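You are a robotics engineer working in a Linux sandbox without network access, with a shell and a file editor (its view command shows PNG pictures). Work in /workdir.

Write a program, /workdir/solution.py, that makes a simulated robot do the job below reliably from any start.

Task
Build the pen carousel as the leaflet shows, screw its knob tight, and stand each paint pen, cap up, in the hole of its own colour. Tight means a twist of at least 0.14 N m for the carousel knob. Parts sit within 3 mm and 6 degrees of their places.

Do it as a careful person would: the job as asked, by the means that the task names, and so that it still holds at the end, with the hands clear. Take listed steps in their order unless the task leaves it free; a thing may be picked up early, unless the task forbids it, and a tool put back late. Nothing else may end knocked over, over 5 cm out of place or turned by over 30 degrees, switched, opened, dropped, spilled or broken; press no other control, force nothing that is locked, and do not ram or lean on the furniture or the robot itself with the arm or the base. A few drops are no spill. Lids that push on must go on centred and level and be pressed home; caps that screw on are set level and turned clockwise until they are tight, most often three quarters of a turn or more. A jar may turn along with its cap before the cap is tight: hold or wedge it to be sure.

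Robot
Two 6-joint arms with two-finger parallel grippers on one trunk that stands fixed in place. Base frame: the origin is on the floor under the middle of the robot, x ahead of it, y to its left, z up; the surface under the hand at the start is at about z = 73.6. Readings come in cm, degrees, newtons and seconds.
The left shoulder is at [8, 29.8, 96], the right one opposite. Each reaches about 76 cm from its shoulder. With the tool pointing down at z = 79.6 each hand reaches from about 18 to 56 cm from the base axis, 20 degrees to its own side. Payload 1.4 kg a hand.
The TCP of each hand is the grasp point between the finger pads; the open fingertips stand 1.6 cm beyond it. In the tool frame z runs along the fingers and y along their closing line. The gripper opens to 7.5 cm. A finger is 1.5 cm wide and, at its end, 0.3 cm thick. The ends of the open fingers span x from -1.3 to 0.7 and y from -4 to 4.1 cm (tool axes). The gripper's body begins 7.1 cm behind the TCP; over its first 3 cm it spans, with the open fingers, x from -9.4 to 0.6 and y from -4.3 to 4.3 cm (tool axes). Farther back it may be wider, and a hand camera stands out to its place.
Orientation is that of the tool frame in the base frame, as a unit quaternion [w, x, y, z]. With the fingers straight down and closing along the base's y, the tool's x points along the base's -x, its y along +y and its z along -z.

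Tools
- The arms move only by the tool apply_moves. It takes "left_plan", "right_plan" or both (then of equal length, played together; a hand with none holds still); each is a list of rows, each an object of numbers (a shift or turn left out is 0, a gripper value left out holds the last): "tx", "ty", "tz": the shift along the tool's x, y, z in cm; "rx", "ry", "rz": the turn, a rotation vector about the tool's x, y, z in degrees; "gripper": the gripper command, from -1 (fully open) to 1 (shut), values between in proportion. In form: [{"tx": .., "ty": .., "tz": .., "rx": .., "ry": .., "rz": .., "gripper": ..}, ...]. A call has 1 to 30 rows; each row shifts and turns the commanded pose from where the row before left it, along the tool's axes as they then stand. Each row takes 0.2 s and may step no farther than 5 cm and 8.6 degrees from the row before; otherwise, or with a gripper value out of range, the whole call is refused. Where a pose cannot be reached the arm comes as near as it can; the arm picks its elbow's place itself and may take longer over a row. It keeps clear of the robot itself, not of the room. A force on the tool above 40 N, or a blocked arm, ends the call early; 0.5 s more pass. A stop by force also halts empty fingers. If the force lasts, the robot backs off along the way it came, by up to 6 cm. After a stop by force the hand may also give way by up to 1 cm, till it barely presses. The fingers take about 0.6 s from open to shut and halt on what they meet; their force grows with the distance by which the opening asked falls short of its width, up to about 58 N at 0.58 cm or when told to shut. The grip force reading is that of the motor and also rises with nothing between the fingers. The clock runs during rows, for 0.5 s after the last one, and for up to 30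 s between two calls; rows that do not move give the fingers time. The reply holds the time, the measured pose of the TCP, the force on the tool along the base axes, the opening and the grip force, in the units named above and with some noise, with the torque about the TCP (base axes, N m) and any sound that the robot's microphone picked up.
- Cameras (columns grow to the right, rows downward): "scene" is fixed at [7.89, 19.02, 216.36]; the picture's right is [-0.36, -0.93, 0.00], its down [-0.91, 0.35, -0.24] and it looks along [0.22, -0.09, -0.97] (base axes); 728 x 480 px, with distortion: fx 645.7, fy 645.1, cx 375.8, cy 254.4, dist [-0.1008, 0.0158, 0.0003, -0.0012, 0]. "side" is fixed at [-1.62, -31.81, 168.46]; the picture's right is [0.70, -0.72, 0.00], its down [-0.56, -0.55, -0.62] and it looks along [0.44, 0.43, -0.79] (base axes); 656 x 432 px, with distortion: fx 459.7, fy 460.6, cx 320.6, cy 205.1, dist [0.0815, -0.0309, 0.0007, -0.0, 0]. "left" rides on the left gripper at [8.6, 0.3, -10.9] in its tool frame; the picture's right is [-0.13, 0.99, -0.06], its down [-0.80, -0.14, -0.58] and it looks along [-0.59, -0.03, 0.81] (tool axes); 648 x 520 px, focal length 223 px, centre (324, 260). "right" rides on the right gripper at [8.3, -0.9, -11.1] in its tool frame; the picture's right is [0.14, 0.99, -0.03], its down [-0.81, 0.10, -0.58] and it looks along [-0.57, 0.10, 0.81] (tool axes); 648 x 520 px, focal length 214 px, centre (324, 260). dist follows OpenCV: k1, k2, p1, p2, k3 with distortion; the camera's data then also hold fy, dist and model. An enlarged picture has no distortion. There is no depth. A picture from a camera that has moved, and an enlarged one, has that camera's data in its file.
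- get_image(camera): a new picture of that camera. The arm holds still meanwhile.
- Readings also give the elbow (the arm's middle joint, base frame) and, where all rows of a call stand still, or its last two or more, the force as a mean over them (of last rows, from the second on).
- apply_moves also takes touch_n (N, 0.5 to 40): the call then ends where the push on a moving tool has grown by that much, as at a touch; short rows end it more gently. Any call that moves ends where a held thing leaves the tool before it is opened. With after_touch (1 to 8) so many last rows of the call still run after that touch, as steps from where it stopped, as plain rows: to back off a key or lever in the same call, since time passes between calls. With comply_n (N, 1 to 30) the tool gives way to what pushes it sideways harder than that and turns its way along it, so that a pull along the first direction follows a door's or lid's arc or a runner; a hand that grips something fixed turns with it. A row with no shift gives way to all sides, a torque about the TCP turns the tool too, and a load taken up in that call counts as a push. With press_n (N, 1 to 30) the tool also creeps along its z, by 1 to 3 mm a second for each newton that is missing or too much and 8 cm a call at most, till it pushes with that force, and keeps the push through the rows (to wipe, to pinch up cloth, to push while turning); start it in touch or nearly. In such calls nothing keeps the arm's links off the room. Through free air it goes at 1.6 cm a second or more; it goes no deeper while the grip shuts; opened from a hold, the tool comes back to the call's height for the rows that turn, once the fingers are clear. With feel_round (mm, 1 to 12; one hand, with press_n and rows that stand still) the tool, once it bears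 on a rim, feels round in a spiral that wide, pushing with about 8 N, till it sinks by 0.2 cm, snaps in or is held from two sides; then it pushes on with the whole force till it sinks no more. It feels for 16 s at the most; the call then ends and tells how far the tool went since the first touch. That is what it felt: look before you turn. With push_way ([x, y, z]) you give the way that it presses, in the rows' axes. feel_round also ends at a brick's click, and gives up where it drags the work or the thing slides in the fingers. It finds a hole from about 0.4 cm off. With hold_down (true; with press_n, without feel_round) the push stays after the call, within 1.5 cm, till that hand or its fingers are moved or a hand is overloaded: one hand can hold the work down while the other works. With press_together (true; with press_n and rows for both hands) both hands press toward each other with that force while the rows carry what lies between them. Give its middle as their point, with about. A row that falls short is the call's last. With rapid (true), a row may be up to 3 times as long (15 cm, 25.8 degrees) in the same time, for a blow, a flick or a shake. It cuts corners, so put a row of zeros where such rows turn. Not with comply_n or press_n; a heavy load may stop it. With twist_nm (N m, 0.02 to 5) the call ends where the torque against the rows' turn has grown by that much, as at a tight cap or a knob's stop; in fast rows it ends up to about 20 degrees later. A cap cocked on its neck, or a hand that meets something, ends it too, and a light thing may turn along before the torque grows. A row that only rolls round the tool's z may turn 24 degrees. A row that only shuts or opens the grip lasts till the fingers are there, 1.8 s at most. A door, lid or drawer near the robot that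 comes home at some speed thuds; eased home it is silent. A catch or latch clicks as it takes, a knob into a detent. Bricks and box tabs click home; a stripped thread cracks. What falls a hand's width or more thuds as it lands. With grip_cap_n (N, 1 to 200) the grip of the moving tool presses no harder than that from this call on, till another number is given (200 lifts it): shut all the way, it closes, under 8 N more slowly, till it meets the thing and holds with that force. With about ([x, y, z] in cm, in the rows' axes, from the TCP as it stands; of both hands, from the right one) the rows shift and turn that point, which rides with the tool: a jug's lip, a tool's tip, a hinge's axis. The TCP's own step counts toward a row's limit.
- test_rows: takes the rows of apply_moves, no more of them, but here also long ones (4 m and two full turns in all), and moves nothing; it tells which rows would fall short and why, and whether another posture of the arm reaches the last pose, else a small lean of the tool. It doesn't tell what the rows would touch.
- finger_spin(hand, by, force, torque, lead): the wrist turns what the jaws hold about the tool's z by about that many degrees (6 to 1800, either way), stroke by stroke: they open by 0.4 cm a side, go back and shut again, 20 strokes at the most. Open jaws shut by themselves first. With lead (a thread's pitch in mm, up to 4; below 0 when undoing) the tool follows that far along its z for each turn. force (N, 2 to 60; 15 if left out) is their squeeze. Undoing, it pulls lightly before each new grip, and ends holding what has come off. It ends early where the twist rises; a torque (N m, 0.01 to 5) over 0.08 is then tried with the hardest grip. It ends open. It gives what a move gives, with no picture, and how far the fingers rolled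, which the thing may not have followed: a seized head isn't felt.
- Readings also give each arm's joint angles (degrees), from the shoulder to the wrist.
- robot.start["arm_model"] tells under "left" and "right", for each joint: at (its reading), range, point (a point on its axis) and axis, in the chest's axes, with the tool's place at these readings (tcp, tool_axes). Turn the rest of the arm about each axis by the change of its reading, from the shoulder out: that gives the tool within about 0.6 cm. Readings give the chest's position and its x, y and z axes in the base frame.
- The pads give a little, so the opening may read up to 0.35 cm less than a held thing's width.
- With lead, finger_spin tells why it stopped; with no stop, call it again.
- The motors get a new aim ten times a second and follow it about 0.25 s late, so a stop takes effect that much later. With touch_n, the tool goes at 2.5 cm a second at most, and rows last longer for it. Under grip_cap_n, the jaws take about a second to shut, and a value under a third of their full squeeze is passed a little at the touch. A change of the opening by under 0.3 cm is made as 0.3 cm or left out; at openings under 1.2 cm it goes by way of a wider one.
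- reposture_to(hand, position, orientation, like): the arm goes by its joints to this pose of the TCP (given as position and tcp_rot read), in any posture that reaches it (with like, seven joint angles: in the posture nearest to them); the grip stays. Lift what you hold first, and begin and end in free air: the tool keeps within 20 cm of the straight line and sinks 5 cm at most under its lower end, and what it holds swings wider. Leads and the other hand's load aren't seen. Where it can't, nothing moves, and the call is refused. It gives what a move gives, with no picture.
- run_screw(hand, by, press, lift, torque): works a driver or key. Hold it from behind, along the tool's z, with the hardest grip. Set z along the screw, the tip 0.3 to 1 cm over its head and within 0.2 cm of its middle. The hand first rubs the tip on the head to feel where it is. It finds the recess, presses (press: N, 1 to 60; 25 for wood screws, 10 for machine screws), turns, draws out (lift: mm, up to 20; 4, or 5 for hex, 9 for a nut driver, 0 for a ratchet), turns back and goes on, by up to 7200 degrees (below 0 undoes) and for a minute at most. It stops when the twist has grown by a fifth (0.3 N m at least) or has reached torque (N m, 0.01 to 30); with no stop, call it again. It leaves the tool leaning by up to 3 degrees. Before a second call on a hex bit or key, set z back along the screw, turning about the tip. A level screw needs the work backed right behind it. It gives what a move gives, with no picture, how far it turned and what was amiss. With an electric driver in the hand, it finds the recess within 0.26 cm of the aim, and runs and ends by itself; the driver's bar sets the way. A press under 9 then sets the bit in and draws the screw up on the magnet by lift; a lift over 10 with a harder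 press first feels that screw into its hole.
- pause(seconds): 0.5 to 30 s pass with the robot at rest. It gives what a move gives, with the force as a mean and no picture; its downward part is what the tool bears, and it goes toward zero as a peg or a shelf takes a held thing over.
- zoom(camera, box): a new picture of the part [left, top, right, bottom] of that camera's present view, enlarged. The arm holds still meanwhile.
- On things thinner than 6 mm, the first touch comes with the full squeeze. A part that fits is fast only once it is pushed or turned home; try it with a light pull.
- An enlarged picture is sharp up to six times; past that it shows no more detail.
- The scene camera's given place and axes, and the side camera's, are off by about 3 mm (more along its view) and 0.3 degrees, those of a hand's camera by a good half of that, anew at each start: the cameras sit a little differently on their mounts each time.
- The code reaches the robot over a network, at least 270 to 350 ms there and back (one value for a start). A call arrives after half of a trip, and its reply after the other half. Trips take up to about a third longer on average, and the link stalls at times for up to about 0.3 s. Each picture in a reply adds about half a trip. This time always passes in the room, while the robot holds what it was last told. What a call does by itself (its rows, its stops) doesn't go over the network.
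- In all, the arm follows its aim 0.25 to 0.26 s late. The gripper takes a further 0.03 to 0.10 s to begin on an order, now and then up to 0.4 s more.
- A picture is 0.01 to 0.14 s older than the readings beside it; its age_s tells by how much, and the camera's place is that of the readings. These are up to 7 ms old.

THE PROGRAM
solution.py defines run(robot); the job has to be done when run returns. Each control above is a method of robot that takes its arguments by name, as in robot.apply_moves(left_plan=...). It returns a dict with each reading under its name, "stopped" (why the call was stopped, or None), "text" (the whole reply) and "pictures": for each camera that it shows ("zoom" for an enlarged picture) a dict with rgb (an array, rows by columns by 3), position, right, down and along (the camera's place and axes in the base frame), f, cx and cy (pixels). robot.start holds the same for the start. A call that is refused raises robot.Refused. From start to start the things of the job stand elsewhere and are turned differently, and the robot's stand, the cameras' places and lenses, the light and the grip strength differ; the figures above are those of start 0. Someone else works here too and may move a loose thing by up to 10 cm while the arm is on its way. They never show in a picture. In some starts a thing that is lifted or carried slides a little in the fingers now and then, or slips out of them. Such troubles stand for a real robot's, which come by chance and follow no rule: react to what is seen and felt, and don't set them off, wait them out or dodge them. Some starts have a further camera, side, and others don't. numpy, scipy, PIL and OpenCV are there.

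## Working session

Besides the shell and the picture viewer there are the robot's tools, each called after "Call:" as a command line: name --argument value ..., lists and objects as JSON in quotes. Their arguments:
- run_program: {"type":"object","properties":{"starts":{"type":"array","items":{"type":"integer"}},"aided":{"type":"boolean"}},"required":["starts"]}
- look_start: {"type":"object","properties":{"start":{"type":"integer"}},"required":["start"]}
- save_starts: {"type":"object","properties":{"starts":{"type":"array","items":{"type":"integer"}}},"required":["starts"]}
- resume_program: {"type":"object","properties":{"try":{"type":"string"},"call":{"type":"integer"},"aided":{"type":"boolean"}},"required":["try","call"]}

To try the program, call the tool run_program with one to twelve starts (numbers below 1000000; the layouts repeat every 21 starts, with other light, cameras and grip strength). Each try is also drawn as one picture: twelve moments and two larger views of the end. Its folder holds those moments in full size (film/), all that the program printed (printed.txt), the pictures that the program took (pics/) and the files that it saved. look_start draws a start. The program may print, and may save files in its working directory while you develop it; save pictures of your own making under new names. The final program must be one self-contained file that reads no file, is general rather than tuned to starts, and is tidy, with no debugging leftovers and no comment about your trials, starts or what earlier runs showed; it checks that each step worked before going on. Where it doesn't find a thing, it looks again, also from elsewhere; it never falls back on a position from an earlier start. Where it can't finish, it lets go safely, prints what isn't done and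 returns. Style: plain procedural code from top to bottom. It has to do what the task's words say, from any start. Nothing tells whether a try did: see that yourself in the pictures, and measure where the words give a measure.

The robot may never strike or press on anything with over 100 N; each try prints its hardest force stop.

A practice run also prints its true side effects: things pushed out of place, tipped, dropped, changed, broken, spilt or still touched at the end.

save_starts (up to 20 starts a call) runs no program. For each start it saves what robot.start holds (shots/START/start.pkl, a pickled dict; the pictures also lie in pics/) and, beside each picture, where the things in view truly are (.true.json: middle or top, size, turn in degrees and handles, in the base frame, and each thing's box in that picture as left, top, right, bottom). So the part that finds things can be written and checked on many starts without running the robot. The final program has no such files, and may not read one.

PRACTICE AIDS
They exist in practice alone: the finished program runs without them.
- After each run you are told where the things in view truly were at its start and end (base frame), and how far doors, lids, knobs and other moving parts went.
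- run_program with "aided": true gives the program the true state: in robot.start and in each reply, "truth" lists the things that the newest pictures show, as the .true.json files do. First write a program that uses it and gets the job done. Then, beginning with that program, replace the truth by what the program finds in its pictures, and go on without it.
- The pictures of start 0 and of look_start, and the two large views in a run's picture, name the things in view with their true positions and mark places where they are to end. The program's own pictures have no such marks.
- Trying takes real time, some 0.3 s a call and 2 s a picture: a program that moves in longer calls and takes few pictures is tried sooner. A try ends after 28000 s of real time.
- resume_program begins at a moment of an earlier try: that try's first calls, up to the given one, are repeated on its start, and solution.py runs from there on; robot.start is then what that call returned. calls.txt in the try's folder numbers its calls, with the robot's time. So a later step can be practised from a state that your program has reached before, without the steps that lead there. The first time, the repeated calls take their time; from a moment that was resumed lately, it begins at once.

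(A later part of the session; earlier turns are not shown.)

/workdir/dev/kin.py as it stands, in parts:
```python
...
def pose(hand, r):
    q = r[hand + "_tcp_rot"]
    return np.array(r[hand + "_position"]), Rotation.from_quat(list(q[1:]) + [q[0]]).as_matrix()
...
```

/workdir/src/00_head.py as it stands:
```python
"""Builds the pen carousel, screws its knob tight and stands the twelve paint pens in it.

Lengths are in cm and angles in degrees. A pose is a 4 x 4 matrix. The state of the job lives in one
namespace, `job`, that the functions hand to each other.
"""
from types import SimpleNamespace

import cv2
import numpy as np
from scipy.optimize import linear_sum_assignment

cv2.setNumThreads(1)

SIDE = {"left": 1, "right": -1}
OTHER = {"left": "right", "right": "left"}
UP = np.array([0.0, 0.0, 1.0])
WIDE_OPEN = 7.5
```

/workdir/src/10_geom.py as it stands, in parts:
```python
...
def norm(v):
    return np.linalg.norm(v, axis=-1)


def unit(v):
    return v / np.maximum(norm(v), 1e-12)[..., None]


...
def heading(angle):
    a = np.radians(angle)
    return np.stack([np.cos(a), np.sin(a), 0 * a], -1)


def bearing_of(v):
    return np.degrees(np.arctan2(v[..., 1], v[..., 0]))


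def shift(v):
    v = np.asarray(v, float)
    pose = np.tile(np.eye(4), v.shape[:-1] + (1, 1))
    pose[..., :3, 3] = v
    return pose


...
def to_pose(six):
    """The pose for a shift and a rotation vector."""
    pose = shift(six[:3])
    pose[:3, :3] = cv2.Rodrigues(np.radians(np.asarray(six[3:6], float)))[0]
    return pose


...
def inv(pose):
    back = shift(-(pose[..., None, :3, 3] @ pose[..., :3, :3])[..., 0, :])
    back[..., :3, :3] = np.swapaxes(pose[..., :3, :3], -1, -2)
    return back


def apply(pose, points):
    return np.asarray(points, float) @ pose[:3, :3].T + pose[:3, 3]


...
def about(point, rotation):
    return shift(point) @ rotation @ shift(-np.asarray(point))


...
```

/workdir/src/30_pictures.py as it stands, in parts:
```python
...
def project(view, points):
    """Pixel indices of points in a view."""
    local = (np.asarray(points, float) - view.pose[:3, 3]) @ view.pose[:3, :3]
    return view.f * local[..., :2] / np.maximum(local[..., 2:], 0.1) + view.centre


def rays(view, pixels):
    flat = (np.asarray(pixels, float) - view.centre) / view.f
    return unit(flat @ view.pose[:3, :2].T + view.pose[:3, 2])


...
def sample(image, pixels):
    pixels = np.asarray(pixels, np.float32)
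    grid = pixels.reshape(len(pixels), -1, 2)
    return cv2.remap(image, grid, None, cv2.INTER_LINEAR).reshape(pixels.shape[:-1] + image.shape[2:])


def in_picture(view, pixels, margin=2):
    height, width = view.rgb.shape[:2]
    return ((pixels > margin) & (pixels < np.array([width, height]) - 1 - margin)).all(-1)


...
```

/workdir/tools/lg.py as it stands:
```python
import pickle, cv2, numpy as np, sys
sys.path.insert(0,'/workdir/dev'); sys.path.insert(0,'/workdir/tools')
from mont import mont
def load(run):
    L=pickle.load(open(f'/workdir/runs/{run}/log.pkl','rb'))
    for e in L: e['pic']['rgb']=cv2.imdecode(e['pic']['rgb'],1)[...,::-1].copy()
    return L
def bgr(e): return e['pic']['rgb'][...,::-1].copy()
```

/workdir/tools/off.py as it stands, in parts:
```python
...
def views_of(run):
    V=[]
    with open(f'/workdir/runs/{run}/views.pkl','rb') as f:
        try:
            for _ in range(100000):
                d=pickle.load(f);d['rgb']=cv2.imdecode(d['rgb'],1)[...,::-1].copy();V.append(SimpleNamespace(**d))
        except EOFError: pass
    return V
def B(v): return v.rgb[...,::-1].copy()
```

View /workdir/v/a.png

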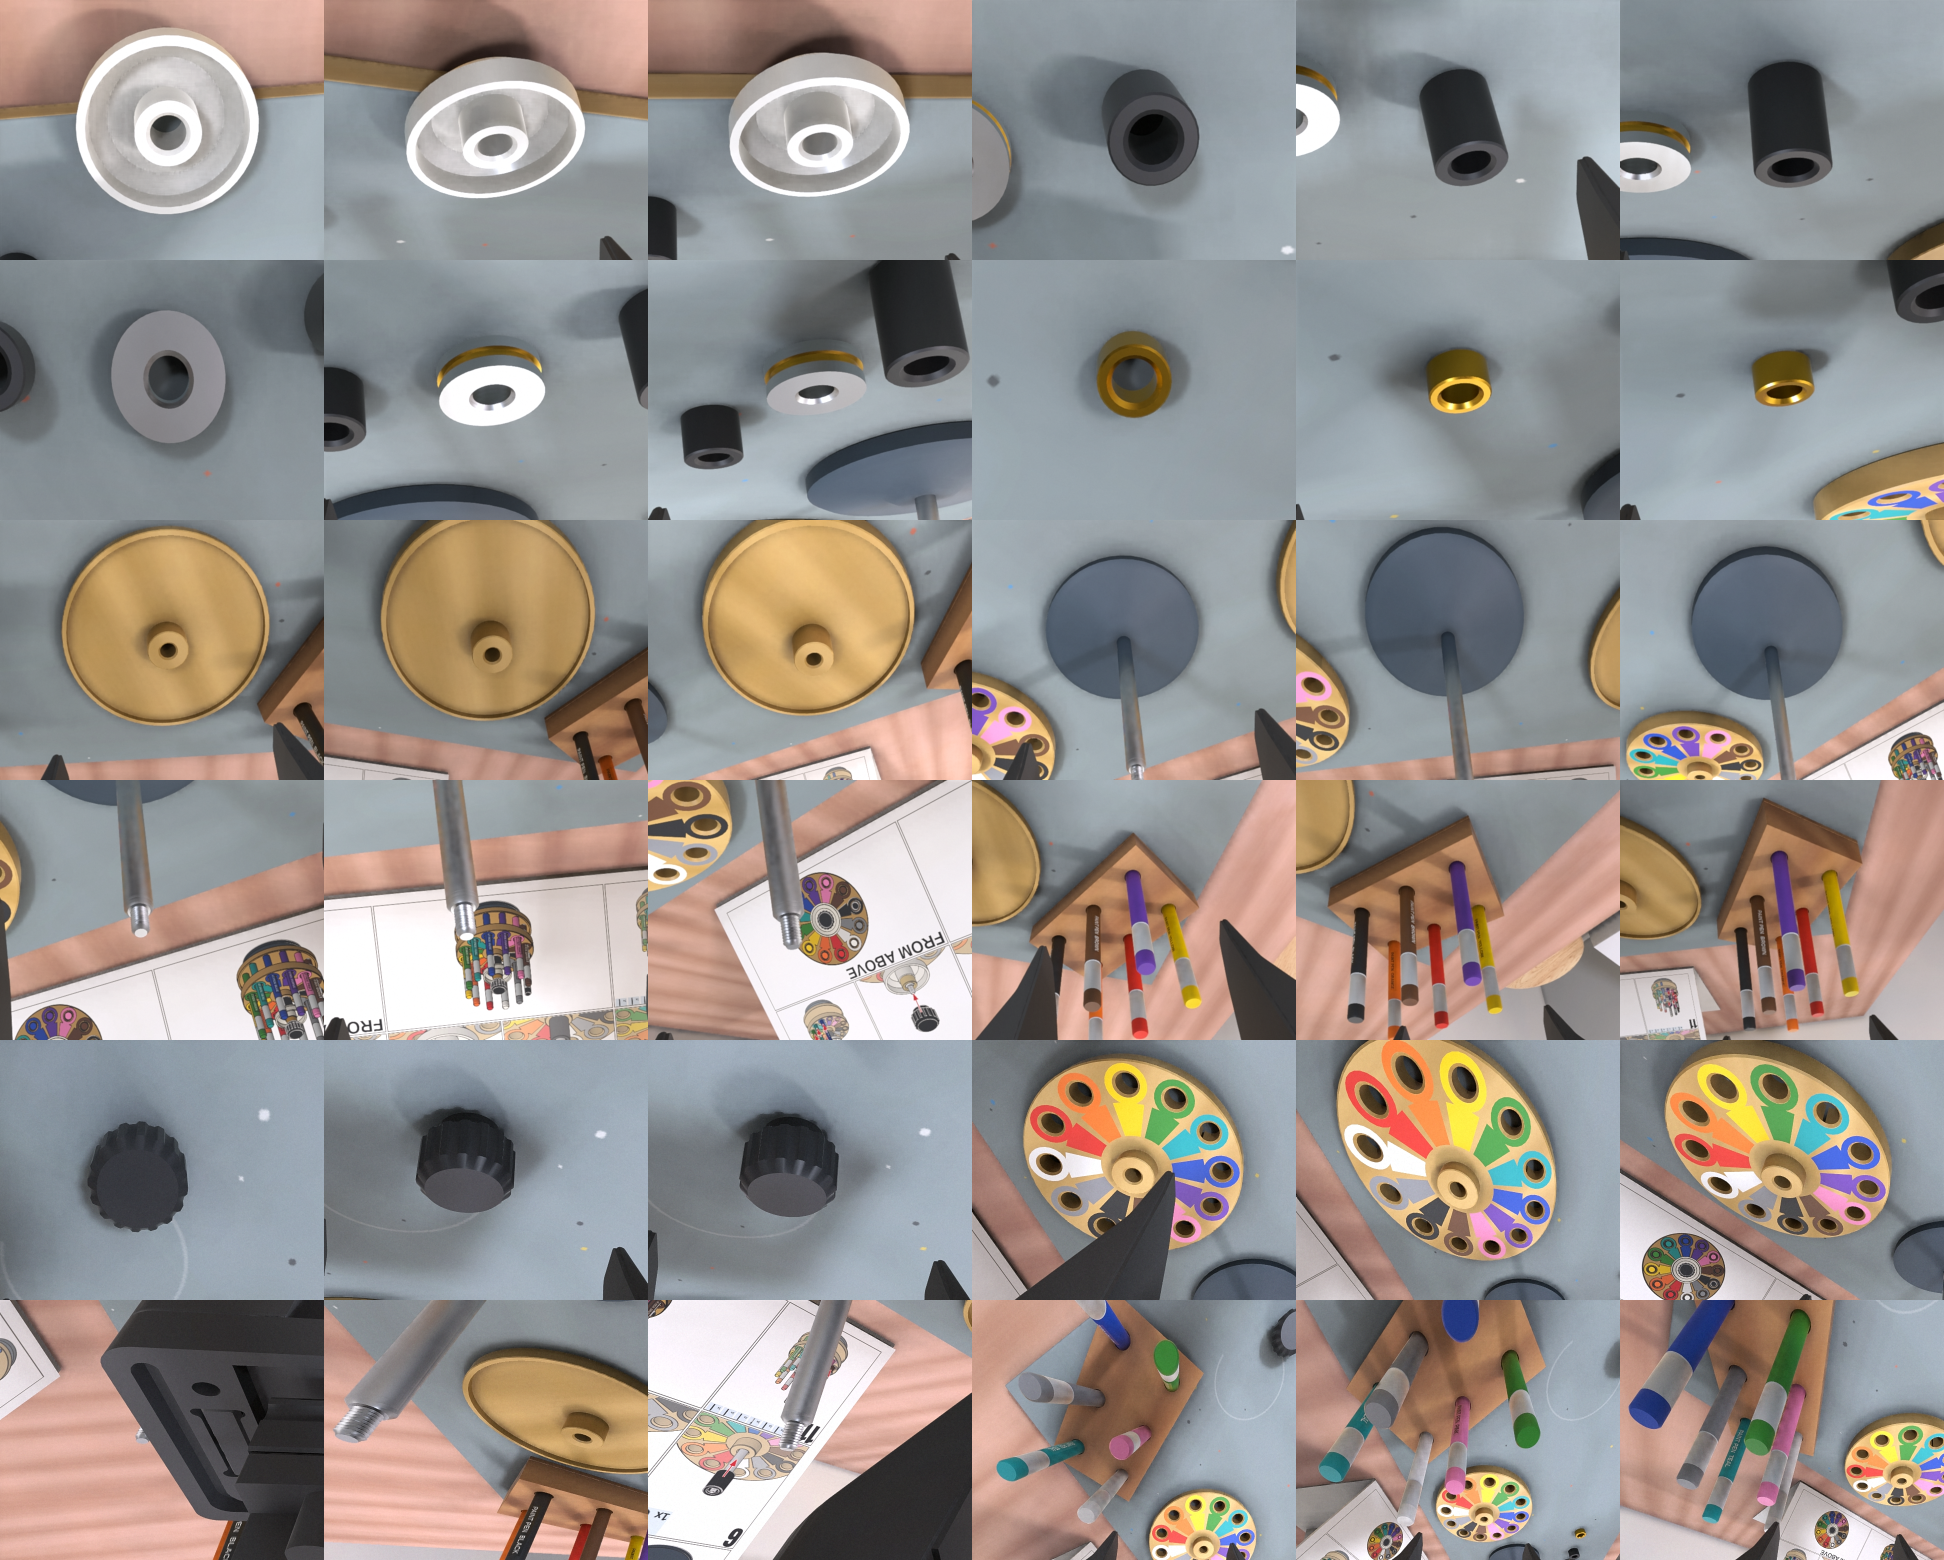

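View /workdir/v/b.png

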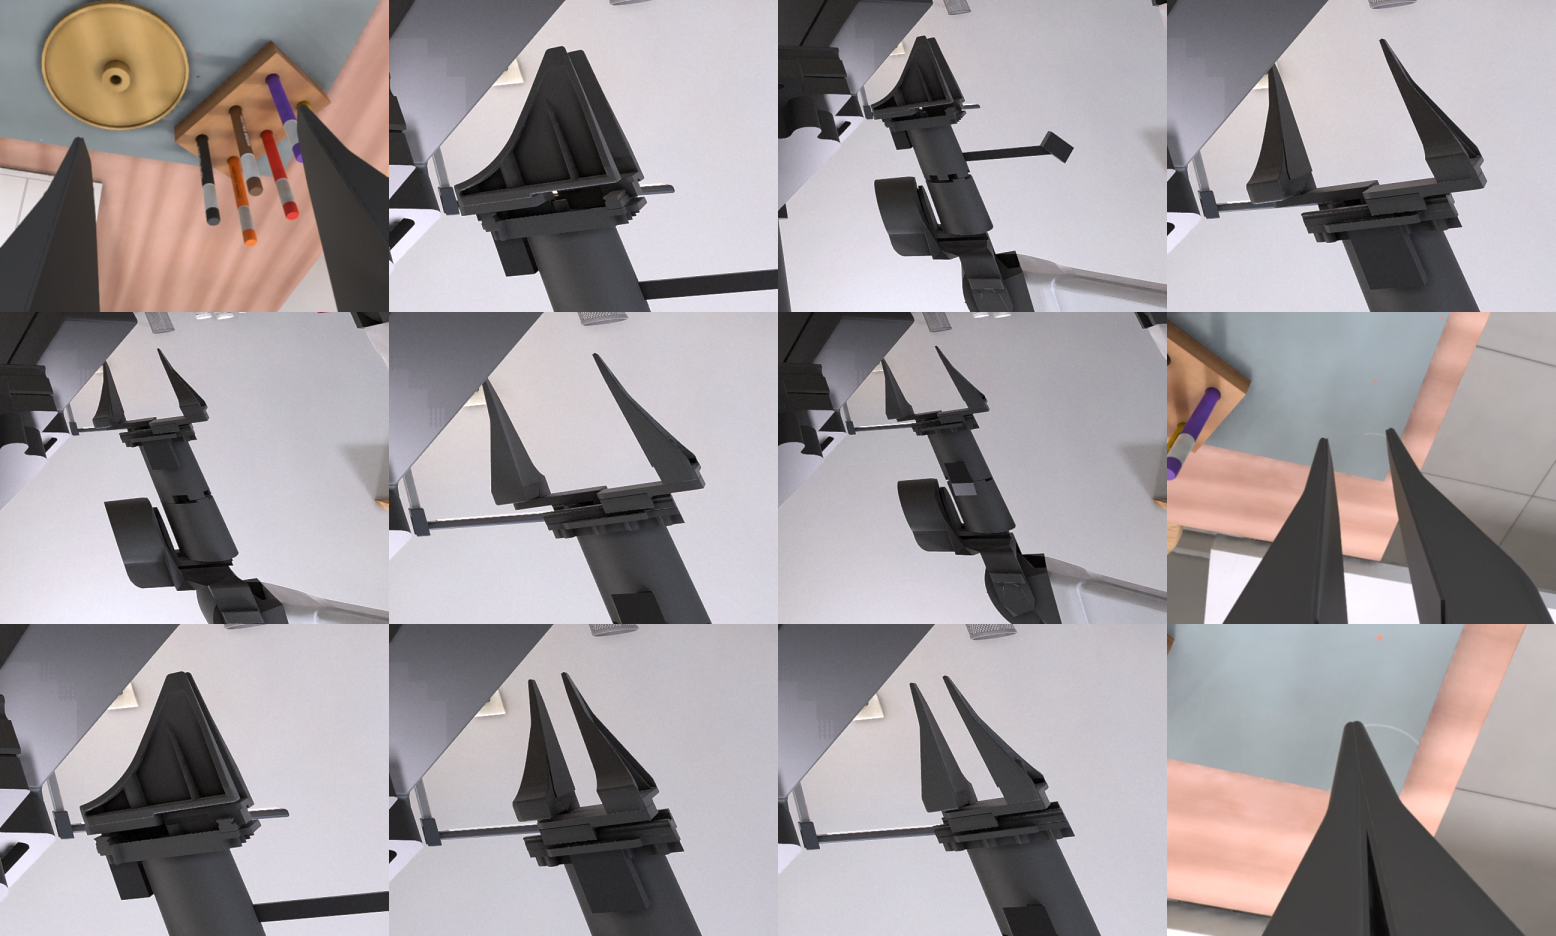

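View /workdir/runs/010_start0/film.png

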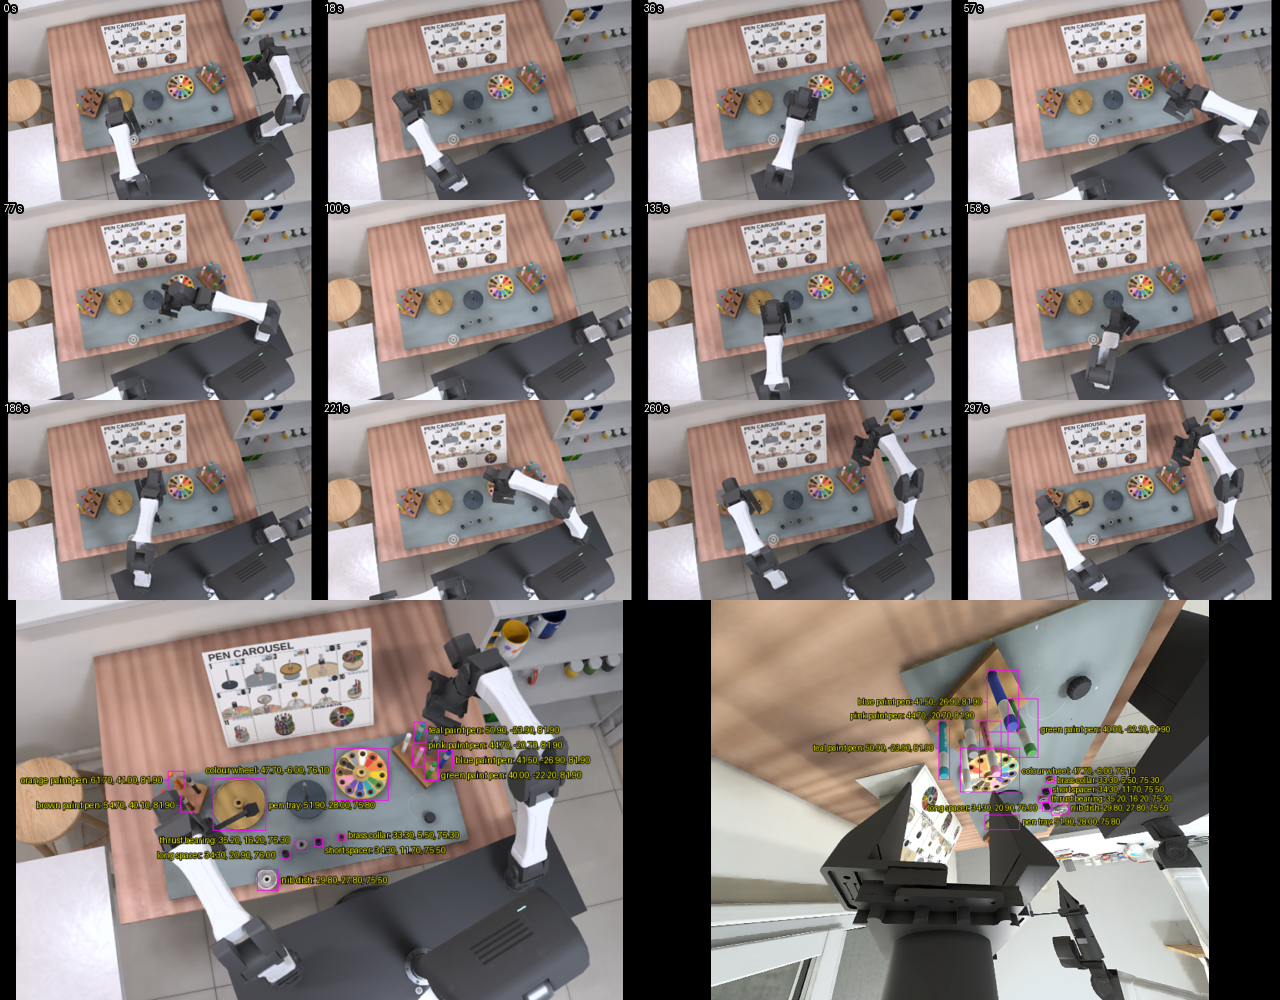

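```bash
cd /workdir/tools; timeout 60 python3 - <<'E'
from off import *
V=views_of('010_start0');V=[v for v in V if v.tag!='cal']
for v in V[22:]: print(v.tag,v.camera,[ (h[0][:3,3],) for h in v.hands],v.joints)
E
sed -n 130,150p ../runs/010_start0/calls.txt
```

```text
purple paint pen left [(array([48.34, 41.53, 93.84]),), (array([  8.56, -56.76, 101.77]),)] [ 12.67  23.22  -2.1  -47.15   9.95  16.38]
purple paint pen left [(array([45.8 , 43.73, 93.94]),), (array([  8.56, -56.76, 101.77]),)] [ 23.03  12.57  15.57 -62.7  -19.11 -25.62]
knob right [(array([  8.46,  56.65, 101.83]),), (array([ 31.57, -16.46,  81.3 ]),)] [ 27.57  20.6   30.28 -55.63  -0.76  -2.28]
knob right [(array([  8.46,  56.65, 101.83]),), (array([ 27.65, -19.62,  80.91]),)] [ 21.08  -5.24  65.4  -87.27  10.62  18.66]
knob right [(array([  8.46,  56.65, 101.83]),), (array([ 27.77, -18.99,  80.84]),)] [ 23.84  -5.66  66.9  -91.1    6.9   11.77]
colour wheel right [(array([  8.46,  56.65, 101.83]),), (array([36.82, -7.17, 91.61]),)] [ 38.48  39.75 -23.87 -11.71   0.16  20.46]
colour wheel right [(array([  8.46,  56.65, 101.83]),), (array([39.91, -3.12, 90.46]),)] [ 34.91  32.82 -11.27 -34.21  17.93  38.86]
colour wheel right [(array([  8.46,  56.65, 101.83]),), (array([36.68, -3.28, 90.89]),)] [ 41.3   14.27  17.12 -61.82  -2.41  -4.09]
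top right [(array([  8.46,  56.65, 101.83]),), (array([26.63, -4.23, 93.37]),)] [ 52.53  26.33  -6.95 -14.94   2.64  21.91]
top right [(array([  8.46,  56.65, 101.83]),), (array([31.04, 10.93, 91.18]),)] [ 54.67  43.16 -30.16 -27.95  19.78  33.8 ]
top right [(array([  8.46,  56.65, 101.83]),), (array([27.66, 10.19, 91.39]),)] [ 61.4   24.06   1.95 -56.55  -2.34 -10.01]
pink paint pen right [(array([  8.46,  56.65, 101.83]),), (array([ 45.68, -13.87,  91.21]),)] [ 24.45  54.18 -48.33  -2.23  -2.52  18.21]
pink paint pen right [(array([  8.46,  56.65, 101.83]),), (array([ 44.66, -16.89,  91.51]),)] [ 16.07  26.33  -3.66 -35.5   15.73  42.18]
pink paint pen right [(array([  8.46,  56.65, 101.83]),), (array([ 41.16, -16.06,  91.89]),)] [ 22.54   7.09  24.12 -62.65  -3.06   0.08]
own left [(array([ 38.05,  32.43, 102.52]),), (array([ 48.13, -27.37,  95.42]),)] [  4.91  21.15 -21.17  -2.3   -0.92   4.58]
grip right [(array([ 38.35,  32.5 , 100.55]),), (array([ 48.19, -27.35,  95.44]),)] [  0.23  34.42 -25.08 -15.93  19.68  52.26]
grip right [(array([ 38.35,  32.5 , 100.55]),), (array([ 48.19, -27.35,  95.44]),)] [  0.23  34.42 -25.08 -15.93  19.68  52.26]
grip right [(array([ 38.6 ,  32.64, 100.42]),), (array([ 48.19, -27.34,  95.44]),)] [  0.23  34.42 -25.08 -15.93  19.68  52.26]
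grip right [(array([ 38.6 ,  32.64, 100.42]),), (array([ 48.19, -27.34,  95.44]),)] [  0.23  34.42 -25.08 -15.93  19.68  52.26]
grip right [(array([ 38.53,  32.37, 100.33]),), (array([ 48.19, -27.33,  95.44]),)] [  0.23  34.42 -25.08 -15.93  19.68  52.26]
grip right [(array([ 38.53,  32.37, 100.33]),), (array([ 48.19, -27.33,  95.44]),)] [  0.23  34.42 -25.08 -15.93  19.68  52.26]
own left [(array([ 38.51,  32.38, 100.33]),), (array([ 48.12, -27.34,  95.42]),)] [ 12.07   9.35  -0.04 -11.52  -1.21  87.32]
grip right [(array([ 38.4 ,  32.59, 100.47]),), (array([ 48.19, -27.32,  95.44]),)] [  0.23  34.42 -25.08 -15.93  19.68  52.26]
grip right [(array([ 38.49,  32.62, 100.26]),), (array([ 48.19, -27.3 ,  95.44]),)] [  0.23  34.42 -25.08 -15.93  19.68  52.26]
grip right [(array([ 38.41,  32.35, 100.24]),), (array([ 48.19, -27.29,  95.44]),)] [  0.23  34.42 -25.08 -15.93  19.68  52.26]
own left [(array([ 38.37,  32.34, 100.3 ]),), (array([ 48.12, -27.31,  95.42]),)] [ 12.12   9.3    0.08 -11.31  -1.34  87.17]
130 227.4 s zoom
131 230.7 s apply_moves
132 231.1 s zoom
133 233.5 s apply_moves
134 233.8 s zoom
135 236.7 s apply_moves
136 237.1 s zoom
137 240.7 s apply_moves
138 241.1 s zoom
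139 243.6 s apply_moves
140 244.0 s zoom
141 246.9 s apply_moves
142 247.2 s zoom
143 252.1 s apply_moves
144 256.4 s apply_moves
145 257.9 s apply_moves
146 258.2 s zoom
147 259.5 s apply_moves
148 259.8 s zoom
149 260.4 s zoom
150 264.4 s apply_moves
```

```bash
cd /workdir/tools; cat >> off.py <<'E'
def rectify(v,P,a,b,ra,rb,k=40,off=(0,0,0),gamma=0.6):
    A,Bb=np.meshgrid(np.arange(ra[0],ra[1],1/k),np.arange(rb[0],rb[1],1/k))
    pts=np.zeros(A.shape+(3,))+off;pts[...,a]=A;pts[...,b]=Bb
    im=np.uint8(255*(sample(B(v),project(v,apply(P,pts)))/255.)**gamma)
    for x in range(ra[0],ra[1]):
        cv2.putText(im,str(x),(int((x-ra[0])*k),10),0,.4,(0,0,255),1)
        for y in range(rb[0],rb[1]): cv2.circle(im,(int((x-ra[0])*k),int((y-rb[0])*k)),3 if x==y==0 else 1,(0,0,255),-1)
    for y in range(rb[0],rb[1]): cv2.putText(im,str(y),(0,int((y-rb[0])*k)+4),0,.4,(0,0,255),1)
    return im
E
timeout 60 python3 - <<'E'
from off import *
V=views_of('010_start0');V=[v for v in V if v.tag=='grip']
a=rectify(V[0],V[0].hands[0][0],0,2,(-11,4),(-13,3),off=(0,-3.8,0))
b=rectify(V[4],V[4].hands[0][0],1,2,(-8,8),(-13,3),off=(-1,0,0))
c=rectify(V[6],V[6].hands[0][0],0,2,(-11,4),(-13,3),off=(0,-1,0))
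d=rectify(V[1],V[1].hands[0][0],0,2,(-18,12),(-29,3),k=20)
e=rectify(V[5],V[5].hands[0][0],1,2,(-16,16),(-29,3),k=20,off=(-4.4,0,0))
f=rectify(V[7],V[7].hands[0][0],1,2,(-7,8),(-13,3),off=(-6,0,0))
cv2.imwrite('../v/a.png',np.vstack([np.hstack([a,b,c]),np.hstack([d,e,f])]))
for i in (0,4,7): print(apply(inv(V[i].hands[0][0]),V[i].pose[:3,3]))
E
```

```text
[ 10.37 -70.17  -2.63]
[70.02 10.27 -2.9 ]
[-70.13 -11.14  -2.7 ]
```

View /workdir/v/a.png

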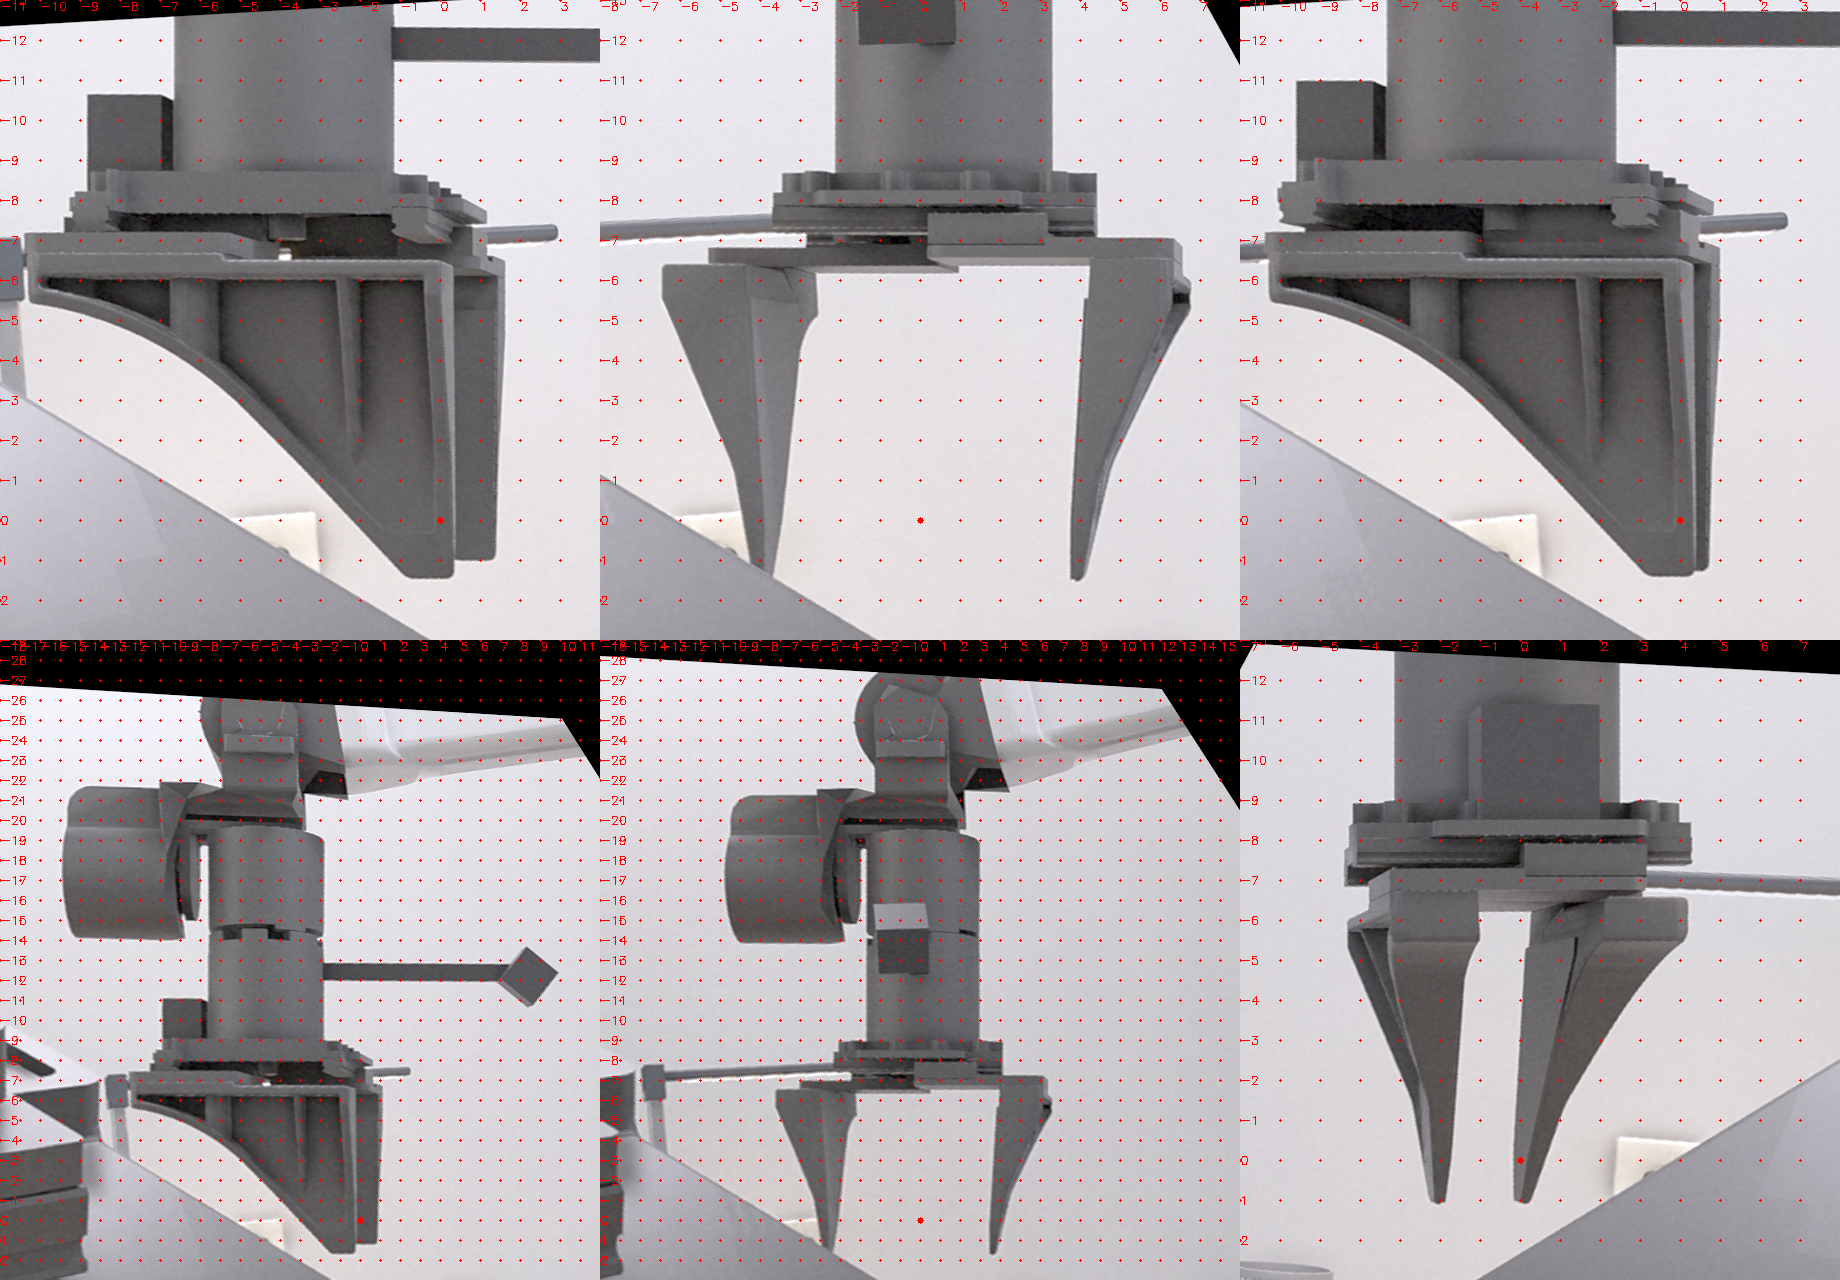

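```bash
cd /workdir; sed -i 's/^from scipy.optimize import linear_sum_assignment/&\nfrom scipy.spatial import ConvexHull/' src/00_head.py
cat > src/25_gripper.py <<'E'


# ---------------------------------------------------------------- the gripper's shape

def convex(corners):
    hull = ConvexHull(corners)
    return SimpleNamespace(corners=hull.points, faces=np.unique(hull.equations.round(4), axis=0))


def block(xs, ys, zs):
    return convex([(x, y, z) for x in xs for y in ys for z in zs])


def finger_piece(*cuts):
    """A piece of a finger between two cuts (z, least x, thickness), with y counted from its pad."""
    return convex([(x, y, z) for z, back, thick in cuts for x in (back, 0.4) for y in (0, thick)])


FINGER = [finger_piece((1.5, -0.9, 0.3), (-1.5, -3.6, 0.95)), finger_piece((-1.5, -3.6, 0.95), (-5.5, -9.4, 2.6)),
          finger_piece((-5.5, -10, 2.6), (-7.1, -10, 2.6))]
HAND_BODY = [block((-9.6, 0.7), (-4.3, 4.3), (-10.5, -6.3)), block((-7.4, -1.4), (-3, 3), (-20, -10)),
             block((-2, 10), (-1.8, 1.8), (-13.8, -10.8))]


def gripper_distance(points, opening, body=HAND_BODY):
    """How far points, given in the tool's axes, lie outside the gripper."""
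    mirrored = np.stack([points[..., 0], np.abs(points[..., 1]) - opening / 2, points[..., 2]], -1)
    return np.min([(p @ piece.faces[:, :3].T + piece.faces[:, 3]).max(-1)
                   for p, pieces in ((mirrored, FINGER), (points, body)) for piece in pieces], 0)


def behind_hands(hands, eye, points):
    """Which points a gripper hides from the eye; hands are pairs of a tool pose and an opening."""
    hidden = np.zeros(len(points), bool)
    for tool, opening in hands:
        frames = [(shift([0, -opening / 2, 0]) @ np.diag([1, side, 1, 1]) @ inv(tool), FINGER) for side in (1, -1)]
        for frame, pieces in frames + [(inv(tool), HAND_BODY[:2])]:
            start, way = apply(frame, points), (eye - points) @ frame[:3, :3].T
            for piece in pieces:
                rate = way @ piece.faces[:, :3].T + 1e-12
                crossing = (0.12 - start @ piece.faces[:, :3].T - piece.faces[:, 3]) / rate
                hidden |= np.where(rate < 0, crossing, 0).max(1) < np.where(rate > 0, crossing, 1).min(1)
    return hidden
E
cat > src/50_shapes.py <<'E'


# ---------------------------------------------------------------- fitting turned shapes to the edges in pictures

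def make_shape(tubes, rims, marks=()):
    """A turned shape: tubes (bore, radius, bottom, top), visible rims (radius, z) and circles (x, y, z, radius)."""
    points, tangents = [], []
    for *middle, radius in [(0, 0, z, radius) for radius, z in rims] + list(marks):
        angles = np.linspace(0, 360, int(np.clip(36 * radius, 20, 120)), endpoint=False)
        points.append(middle + radius * heading(angles))
        tangents.append(heading(angles + 90))
    tubes = np.array(tubes, float)
    return SimpleNamespace(tubes=tubes, points=np.vstack(points), tangents=np.vstack(tangents),
                           radius=tubes[:, 1].max(), height=tubes[:, 3].max())


def behind_shape(shape, eye, points):
    """Which points the shape hides from the eye, all in the shape's own axes."""
    bore, radius, bottom, top = (shape.tubes + [0.06, -0.06, 0.06, -0.06]).T[..., None]
    way = eye - points + 1e-9
    enter, leave = np.sort(np.clip([(z - points[:, 2]) / way[:, 2] for z in (bottom, top)], 0, 1), 0)
    nearest = np.clip(-(points * way)[:, :2].sum(1) / norm(way[:, :2]) ** 2, enter, leave)
    off_axis = norm(points[:, :2] + np.array([nearest, enter, leave])[..., None] * way[:, :2])
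    return ((leave > enter) & (off_axis[0] < radius) & (off_axis.max(0) > bore)).any(0)


def outline(shape, placed, view, screens=()):
    """The shape's edge points that a view can see, in the shape's axes, and their normals in the picture."""
    eye = apply(np.linalg.inv(placed), view.pose[:3, 3])
    points, tangents = [shape.points], [shape.tangents]
    for _, radius, bottom, top in shape.tubes:
        graze = np.degrees(np.arccos(min(1, radius / norm(eye[:2]))))
        for side in (-graze, graze) if graze > 20 else ():
            points.append(radius * heading(bearing_of(eye) + side) + np.arange(bottom + 0.12, top - 0.08, 0.18)[:, None] * UP)
            tangents.append(0 * points[-1] + UP)
    points, tangents = np.vstack(points), np.vstack(tangents)
    seen = ~behind_shape(shape, eye, points) & in_picture(view, project(view, apply(placed, points)))
    points, tangents = points[seen], tangents[seen]
    world = apply(placed, points)
    seen = ~behind_hands(view.hands, view.pose[:3, 3], world)
    for other, its_place in screens:
        back = np.linalg.inv(its_place)
        seen &= ~behind_shape(other, apply(back, view.pose[:3, 3]), apply(back, world))
    along = unit(project(view, apply(placed, points + 0.01 * tangents)) - project(view, world))
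    return points[seen], along[seen, ::-1] * [1, -1]


def sized(pose, scale):
    return pose * [scale, scale, scale, 1]


def pixels_per_cm(view, point):
    return view.f / max((point - view.pose[:3, 3]) @ view.pose[:3, 2], 3)


def slopes(rgb, blur):
    """The slopes of the three colours along the columns and along the rows, with dark tones spread out."""
    image = cv2.GaussianBlur(np.sqrt(np.float32(rgb) + 8) * 20, (0, 0), blur)
    return [cv2.Sobel(image, cv2.CV_32F, *order, scale=1 / 8) for order in ((1, 0), (0, 1))]


def edge_field(view, zoom):
    """The direction of the edges in the view at a reduced size, as the cosine and sine of twice their angle."""
    across, down = slopes(cv2.resize(view.rgb, None, fx=zoom, fy=zoom, interpolation=cv2.INTER_AREA), 0.8)
    power = (across ** 2 + down ** 2).sum(2)
    power += 12 + 0.5 * cv2.dilate(power, np.ones((3, 3)))
    return 1.5 * np.dstack([(across ** 2 - down ** 2).sum(2), 2 * (across * down).sum(2)]) / power[..., None]


def nearest_edges(gradient, pixels, normals, reach):
    """How far along each normal the best edge lies, in pixels, and how sure it is (0 to 1)."""
    steps = np.linspace(-1.3, 1.3, 2 * int(np.clip(1.5 * reach, 5, 20)) + 1) * reach
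    across, down = (sample(g, pixels[:, None] + steps[:, None] * normals[:, None]) for g in gradient)
    nx, ny = normals.T[..., None, None]
    strength = norm(across * nx + down * ny)
    before, here, after = strength[:, :-2], strength[:, 1:-1], strength[:, 2:]
    straight = here > 2.2 * norm(down * nx - across * ny)[:, 1:-1]
    sure = np.where((here > before) & (here >= after) & straight, here ** 2 / (here ** 2 + 9), 0)
    best = np.arange(len(pixels)), (sure * here ** 0.3 * np.exp(-(steps[1:-1] / reach) ** 2)).argmax(1)
    peak = (after - before)[best] / (2 * np.maximum((2 * here - before - after)[best], 1e-3))
    return steps[1:-1][best[1]] + np.clip(peak, -1, 1) * (steps[1] - steps[0]), sure[best]


def fit_shape(shape, pose, scale, views, spread, reach=0.2, screens=()):
    """Pulls a shape onto the edges within reach (cm) of it.

    spread tells how far it may shift and turn along the base's axes and by which share it may grow. Each view
    may be a little off by itself. The result holds pose, scale and, for each view, the share of edges found.
    """
    gradients = [slopes(view.rgb, 1.0) for view in views]
    middle = apply(pose, UP * scale * shape.height / 2)
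    density = [pixels_per_cm(view, middle) for view in views]
    prior = (np.r_[spread, np.repeat(0.04 * np.array(density), 2)] + 1e-5) ** -2.0

    def placed(x):
        return about(middle, to_pose(x)) @ sized(pose, scale * (1 + x[6]))

    x = np.zeros(len(prior))
    for step, window in enumerate(np.r_[reach, np.geomspace(reach, 0.035, 8), 0.035]):
        if step % 4 == 0:
            outlines = [outline(shape, placed(x), view, screens) for view in views]
        trials = np.array([placed(x[:7] + nudged) for nudged in 1e-4 * np.eye(8, 7, -1)])
        system, pull, found = np.diag(prior), -prior * x, np.zeros(len(views))
        for i, (view, (points, normals)) in enumerate(zip(views, outlines)):
            if len(points) < 8:
                continue
            pixels = project(view, points @ trials[:, :3, :3].transpose(0, 2, 1) + trials[:, None, :3, 3])
            width = max(window * density[i], 1.6)
            miss, sure = nearest_edges(gradients[i], pixels[0] + x[7 + 2 * i:9 + 2 * i], normals, width)
            sure *= np.maximum(1 - (miss / (1.3 * width)) ** 2, 0) ** 2
            rates = np.zeros((len(points), len(x)))
            rates[:, :7] = 1e4 * ((pixels[1:] - pixels[0]) * normals).sum(2).T
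            rates[:, 7 + 2 * i:9 + 2 * i] = normals
            system += rates.T * sure @ rates / width ** 2
            pull += rates.T * sure @ miss / width ** 2
            found[i] = sure.sum() / max(len(points), 30)
        x += np.linalg.solve(system, pull)
    return SimpleNamespace(pose=about(middle, to_pose(x)) @ pose, scale=scale * (1 + x[6]), found=found,
                           doubt=np.sqrt(np.diag(np.linalg.inv(system))[:7]), offsets=x[7:].reshape(-1, 2))
E
cat >> tools/off.py <<'E'
def draw(v,shape,pose,scale=1.,im=None,off=0,col=(0,0,255),screens=()):
    im=B(v) if im is None else im
    p,n=outline(shape,sized(pose,scale),v,screens)
    for u in project(v,apply(sized(pose,scale),p))+off: cv2.circle(im,(int(u[0]*16),int(u[1]*16)),18,col,-1,cv2.LINE_AA,4)
    return im
def tri(obs):
    A=np.zeros((3,3));b=np.zeros(3)
    for v,u in obs:
        w=rays(v,u);M=np.eye(3)-np.outer(w,w);A+=M;b+=M@v.pose[:3,3]
    p=np.linalg.solve(A,b);return p,np.array([norm(project(v,p)-u) for v,u in obs])
E
cd tools; timeout 60 python3 - <<'E'
from off import *
V=views_of('010_start0');V=[v for v in V if v.tag!='cal']
def m(*xy): return tri([(V[int(y//260)*6+int(x//324)],np.array([x%324,y%260])*2.) for x,y in xy])
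print('stud top',m((140,932),(465,935),(792,947)),m((339,1432),(787,1446)))
print('spindle foot',m((1124,641),(1448,637),(1772,651)))
print('tray hub',m((167,650),(492,654),(814,658)))
print('knob top',m((136,1185),(468,1190),(791,1195)))
print('wheel hub',m((1133,1175),(1458,1189),(1782,1183)))
print('red hole',m((1046,1120),(1374,1102),(1690,1150)))
print('green hole',m((1173,1098),(1508,1130),(1774,1086)))
print('purple foot',m((1133,877),(1457,868),(1779,858)),'top',m((1145,966),(1472,978),(1796,982)))
print('yellow foot',m((1170,910),(1481,905),(1831,877)),'top',m((1193,1002),(1495,1009),(1851,991)))
print('black foot',m((1058,940),(1361,913),(1740,936)))
print('corner',m((1133,847),(1471,834),(1768,820)),m((1198,903),(1503,914),(1859,860)))
E
```

```text
stud top (array([46.41, 10.69, 89.96]), array([1.78, 1.17, 1.3 ])) (array([46.75, 10.71, 89.72]), array([2.65, 2.02]))
spindle foot (array([46.32, 10.87, 76.14]), array([2.61, 2.19, 3.52]))
tray hub (array([51.63, 28.31, 76.63]), array([2.27, 0.63, 1.88]))
knob top (array([ 29.15, -18.52,  76.78]), array([7.23, 1.86, 5.34]))
wheel hub (array([47.42, -5.88, 77.33]), array([2.19, 1.41, 2.76]))
red hole (array([ 50.34, -10.87,  76.72]), array([ 7.92, 11.83,  1.73]))
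green hole (array([42.95, -8.94, 75.82]), array([ 7.6 , 13.63,  5.8 ]))
purple foot (array([50.47, 43.5 , 77.29]), array([0.35, 1.18, 1.31])) top (array([50.71, 43.45, 88.14]), array([1.07, 1.91, 1.62]))
yellow foot (array([53.1 , 47.43, 77.59]), array([3.89, 8.83, 5.65])) top (array([53.68, 47.4 , 88.36]), array([0.29, 0.56, 0.82]))
black foot (array([57.65, 37.36, 78.08]), array([2.38, 4.47, 5.22]))
corner (array([47.92, 43.32, 76.65]), array([4.64, 3.22, 2.39])) (array([52.67, 50.02, 77.26]), array([3.73, 4.08, 0.63]))
```

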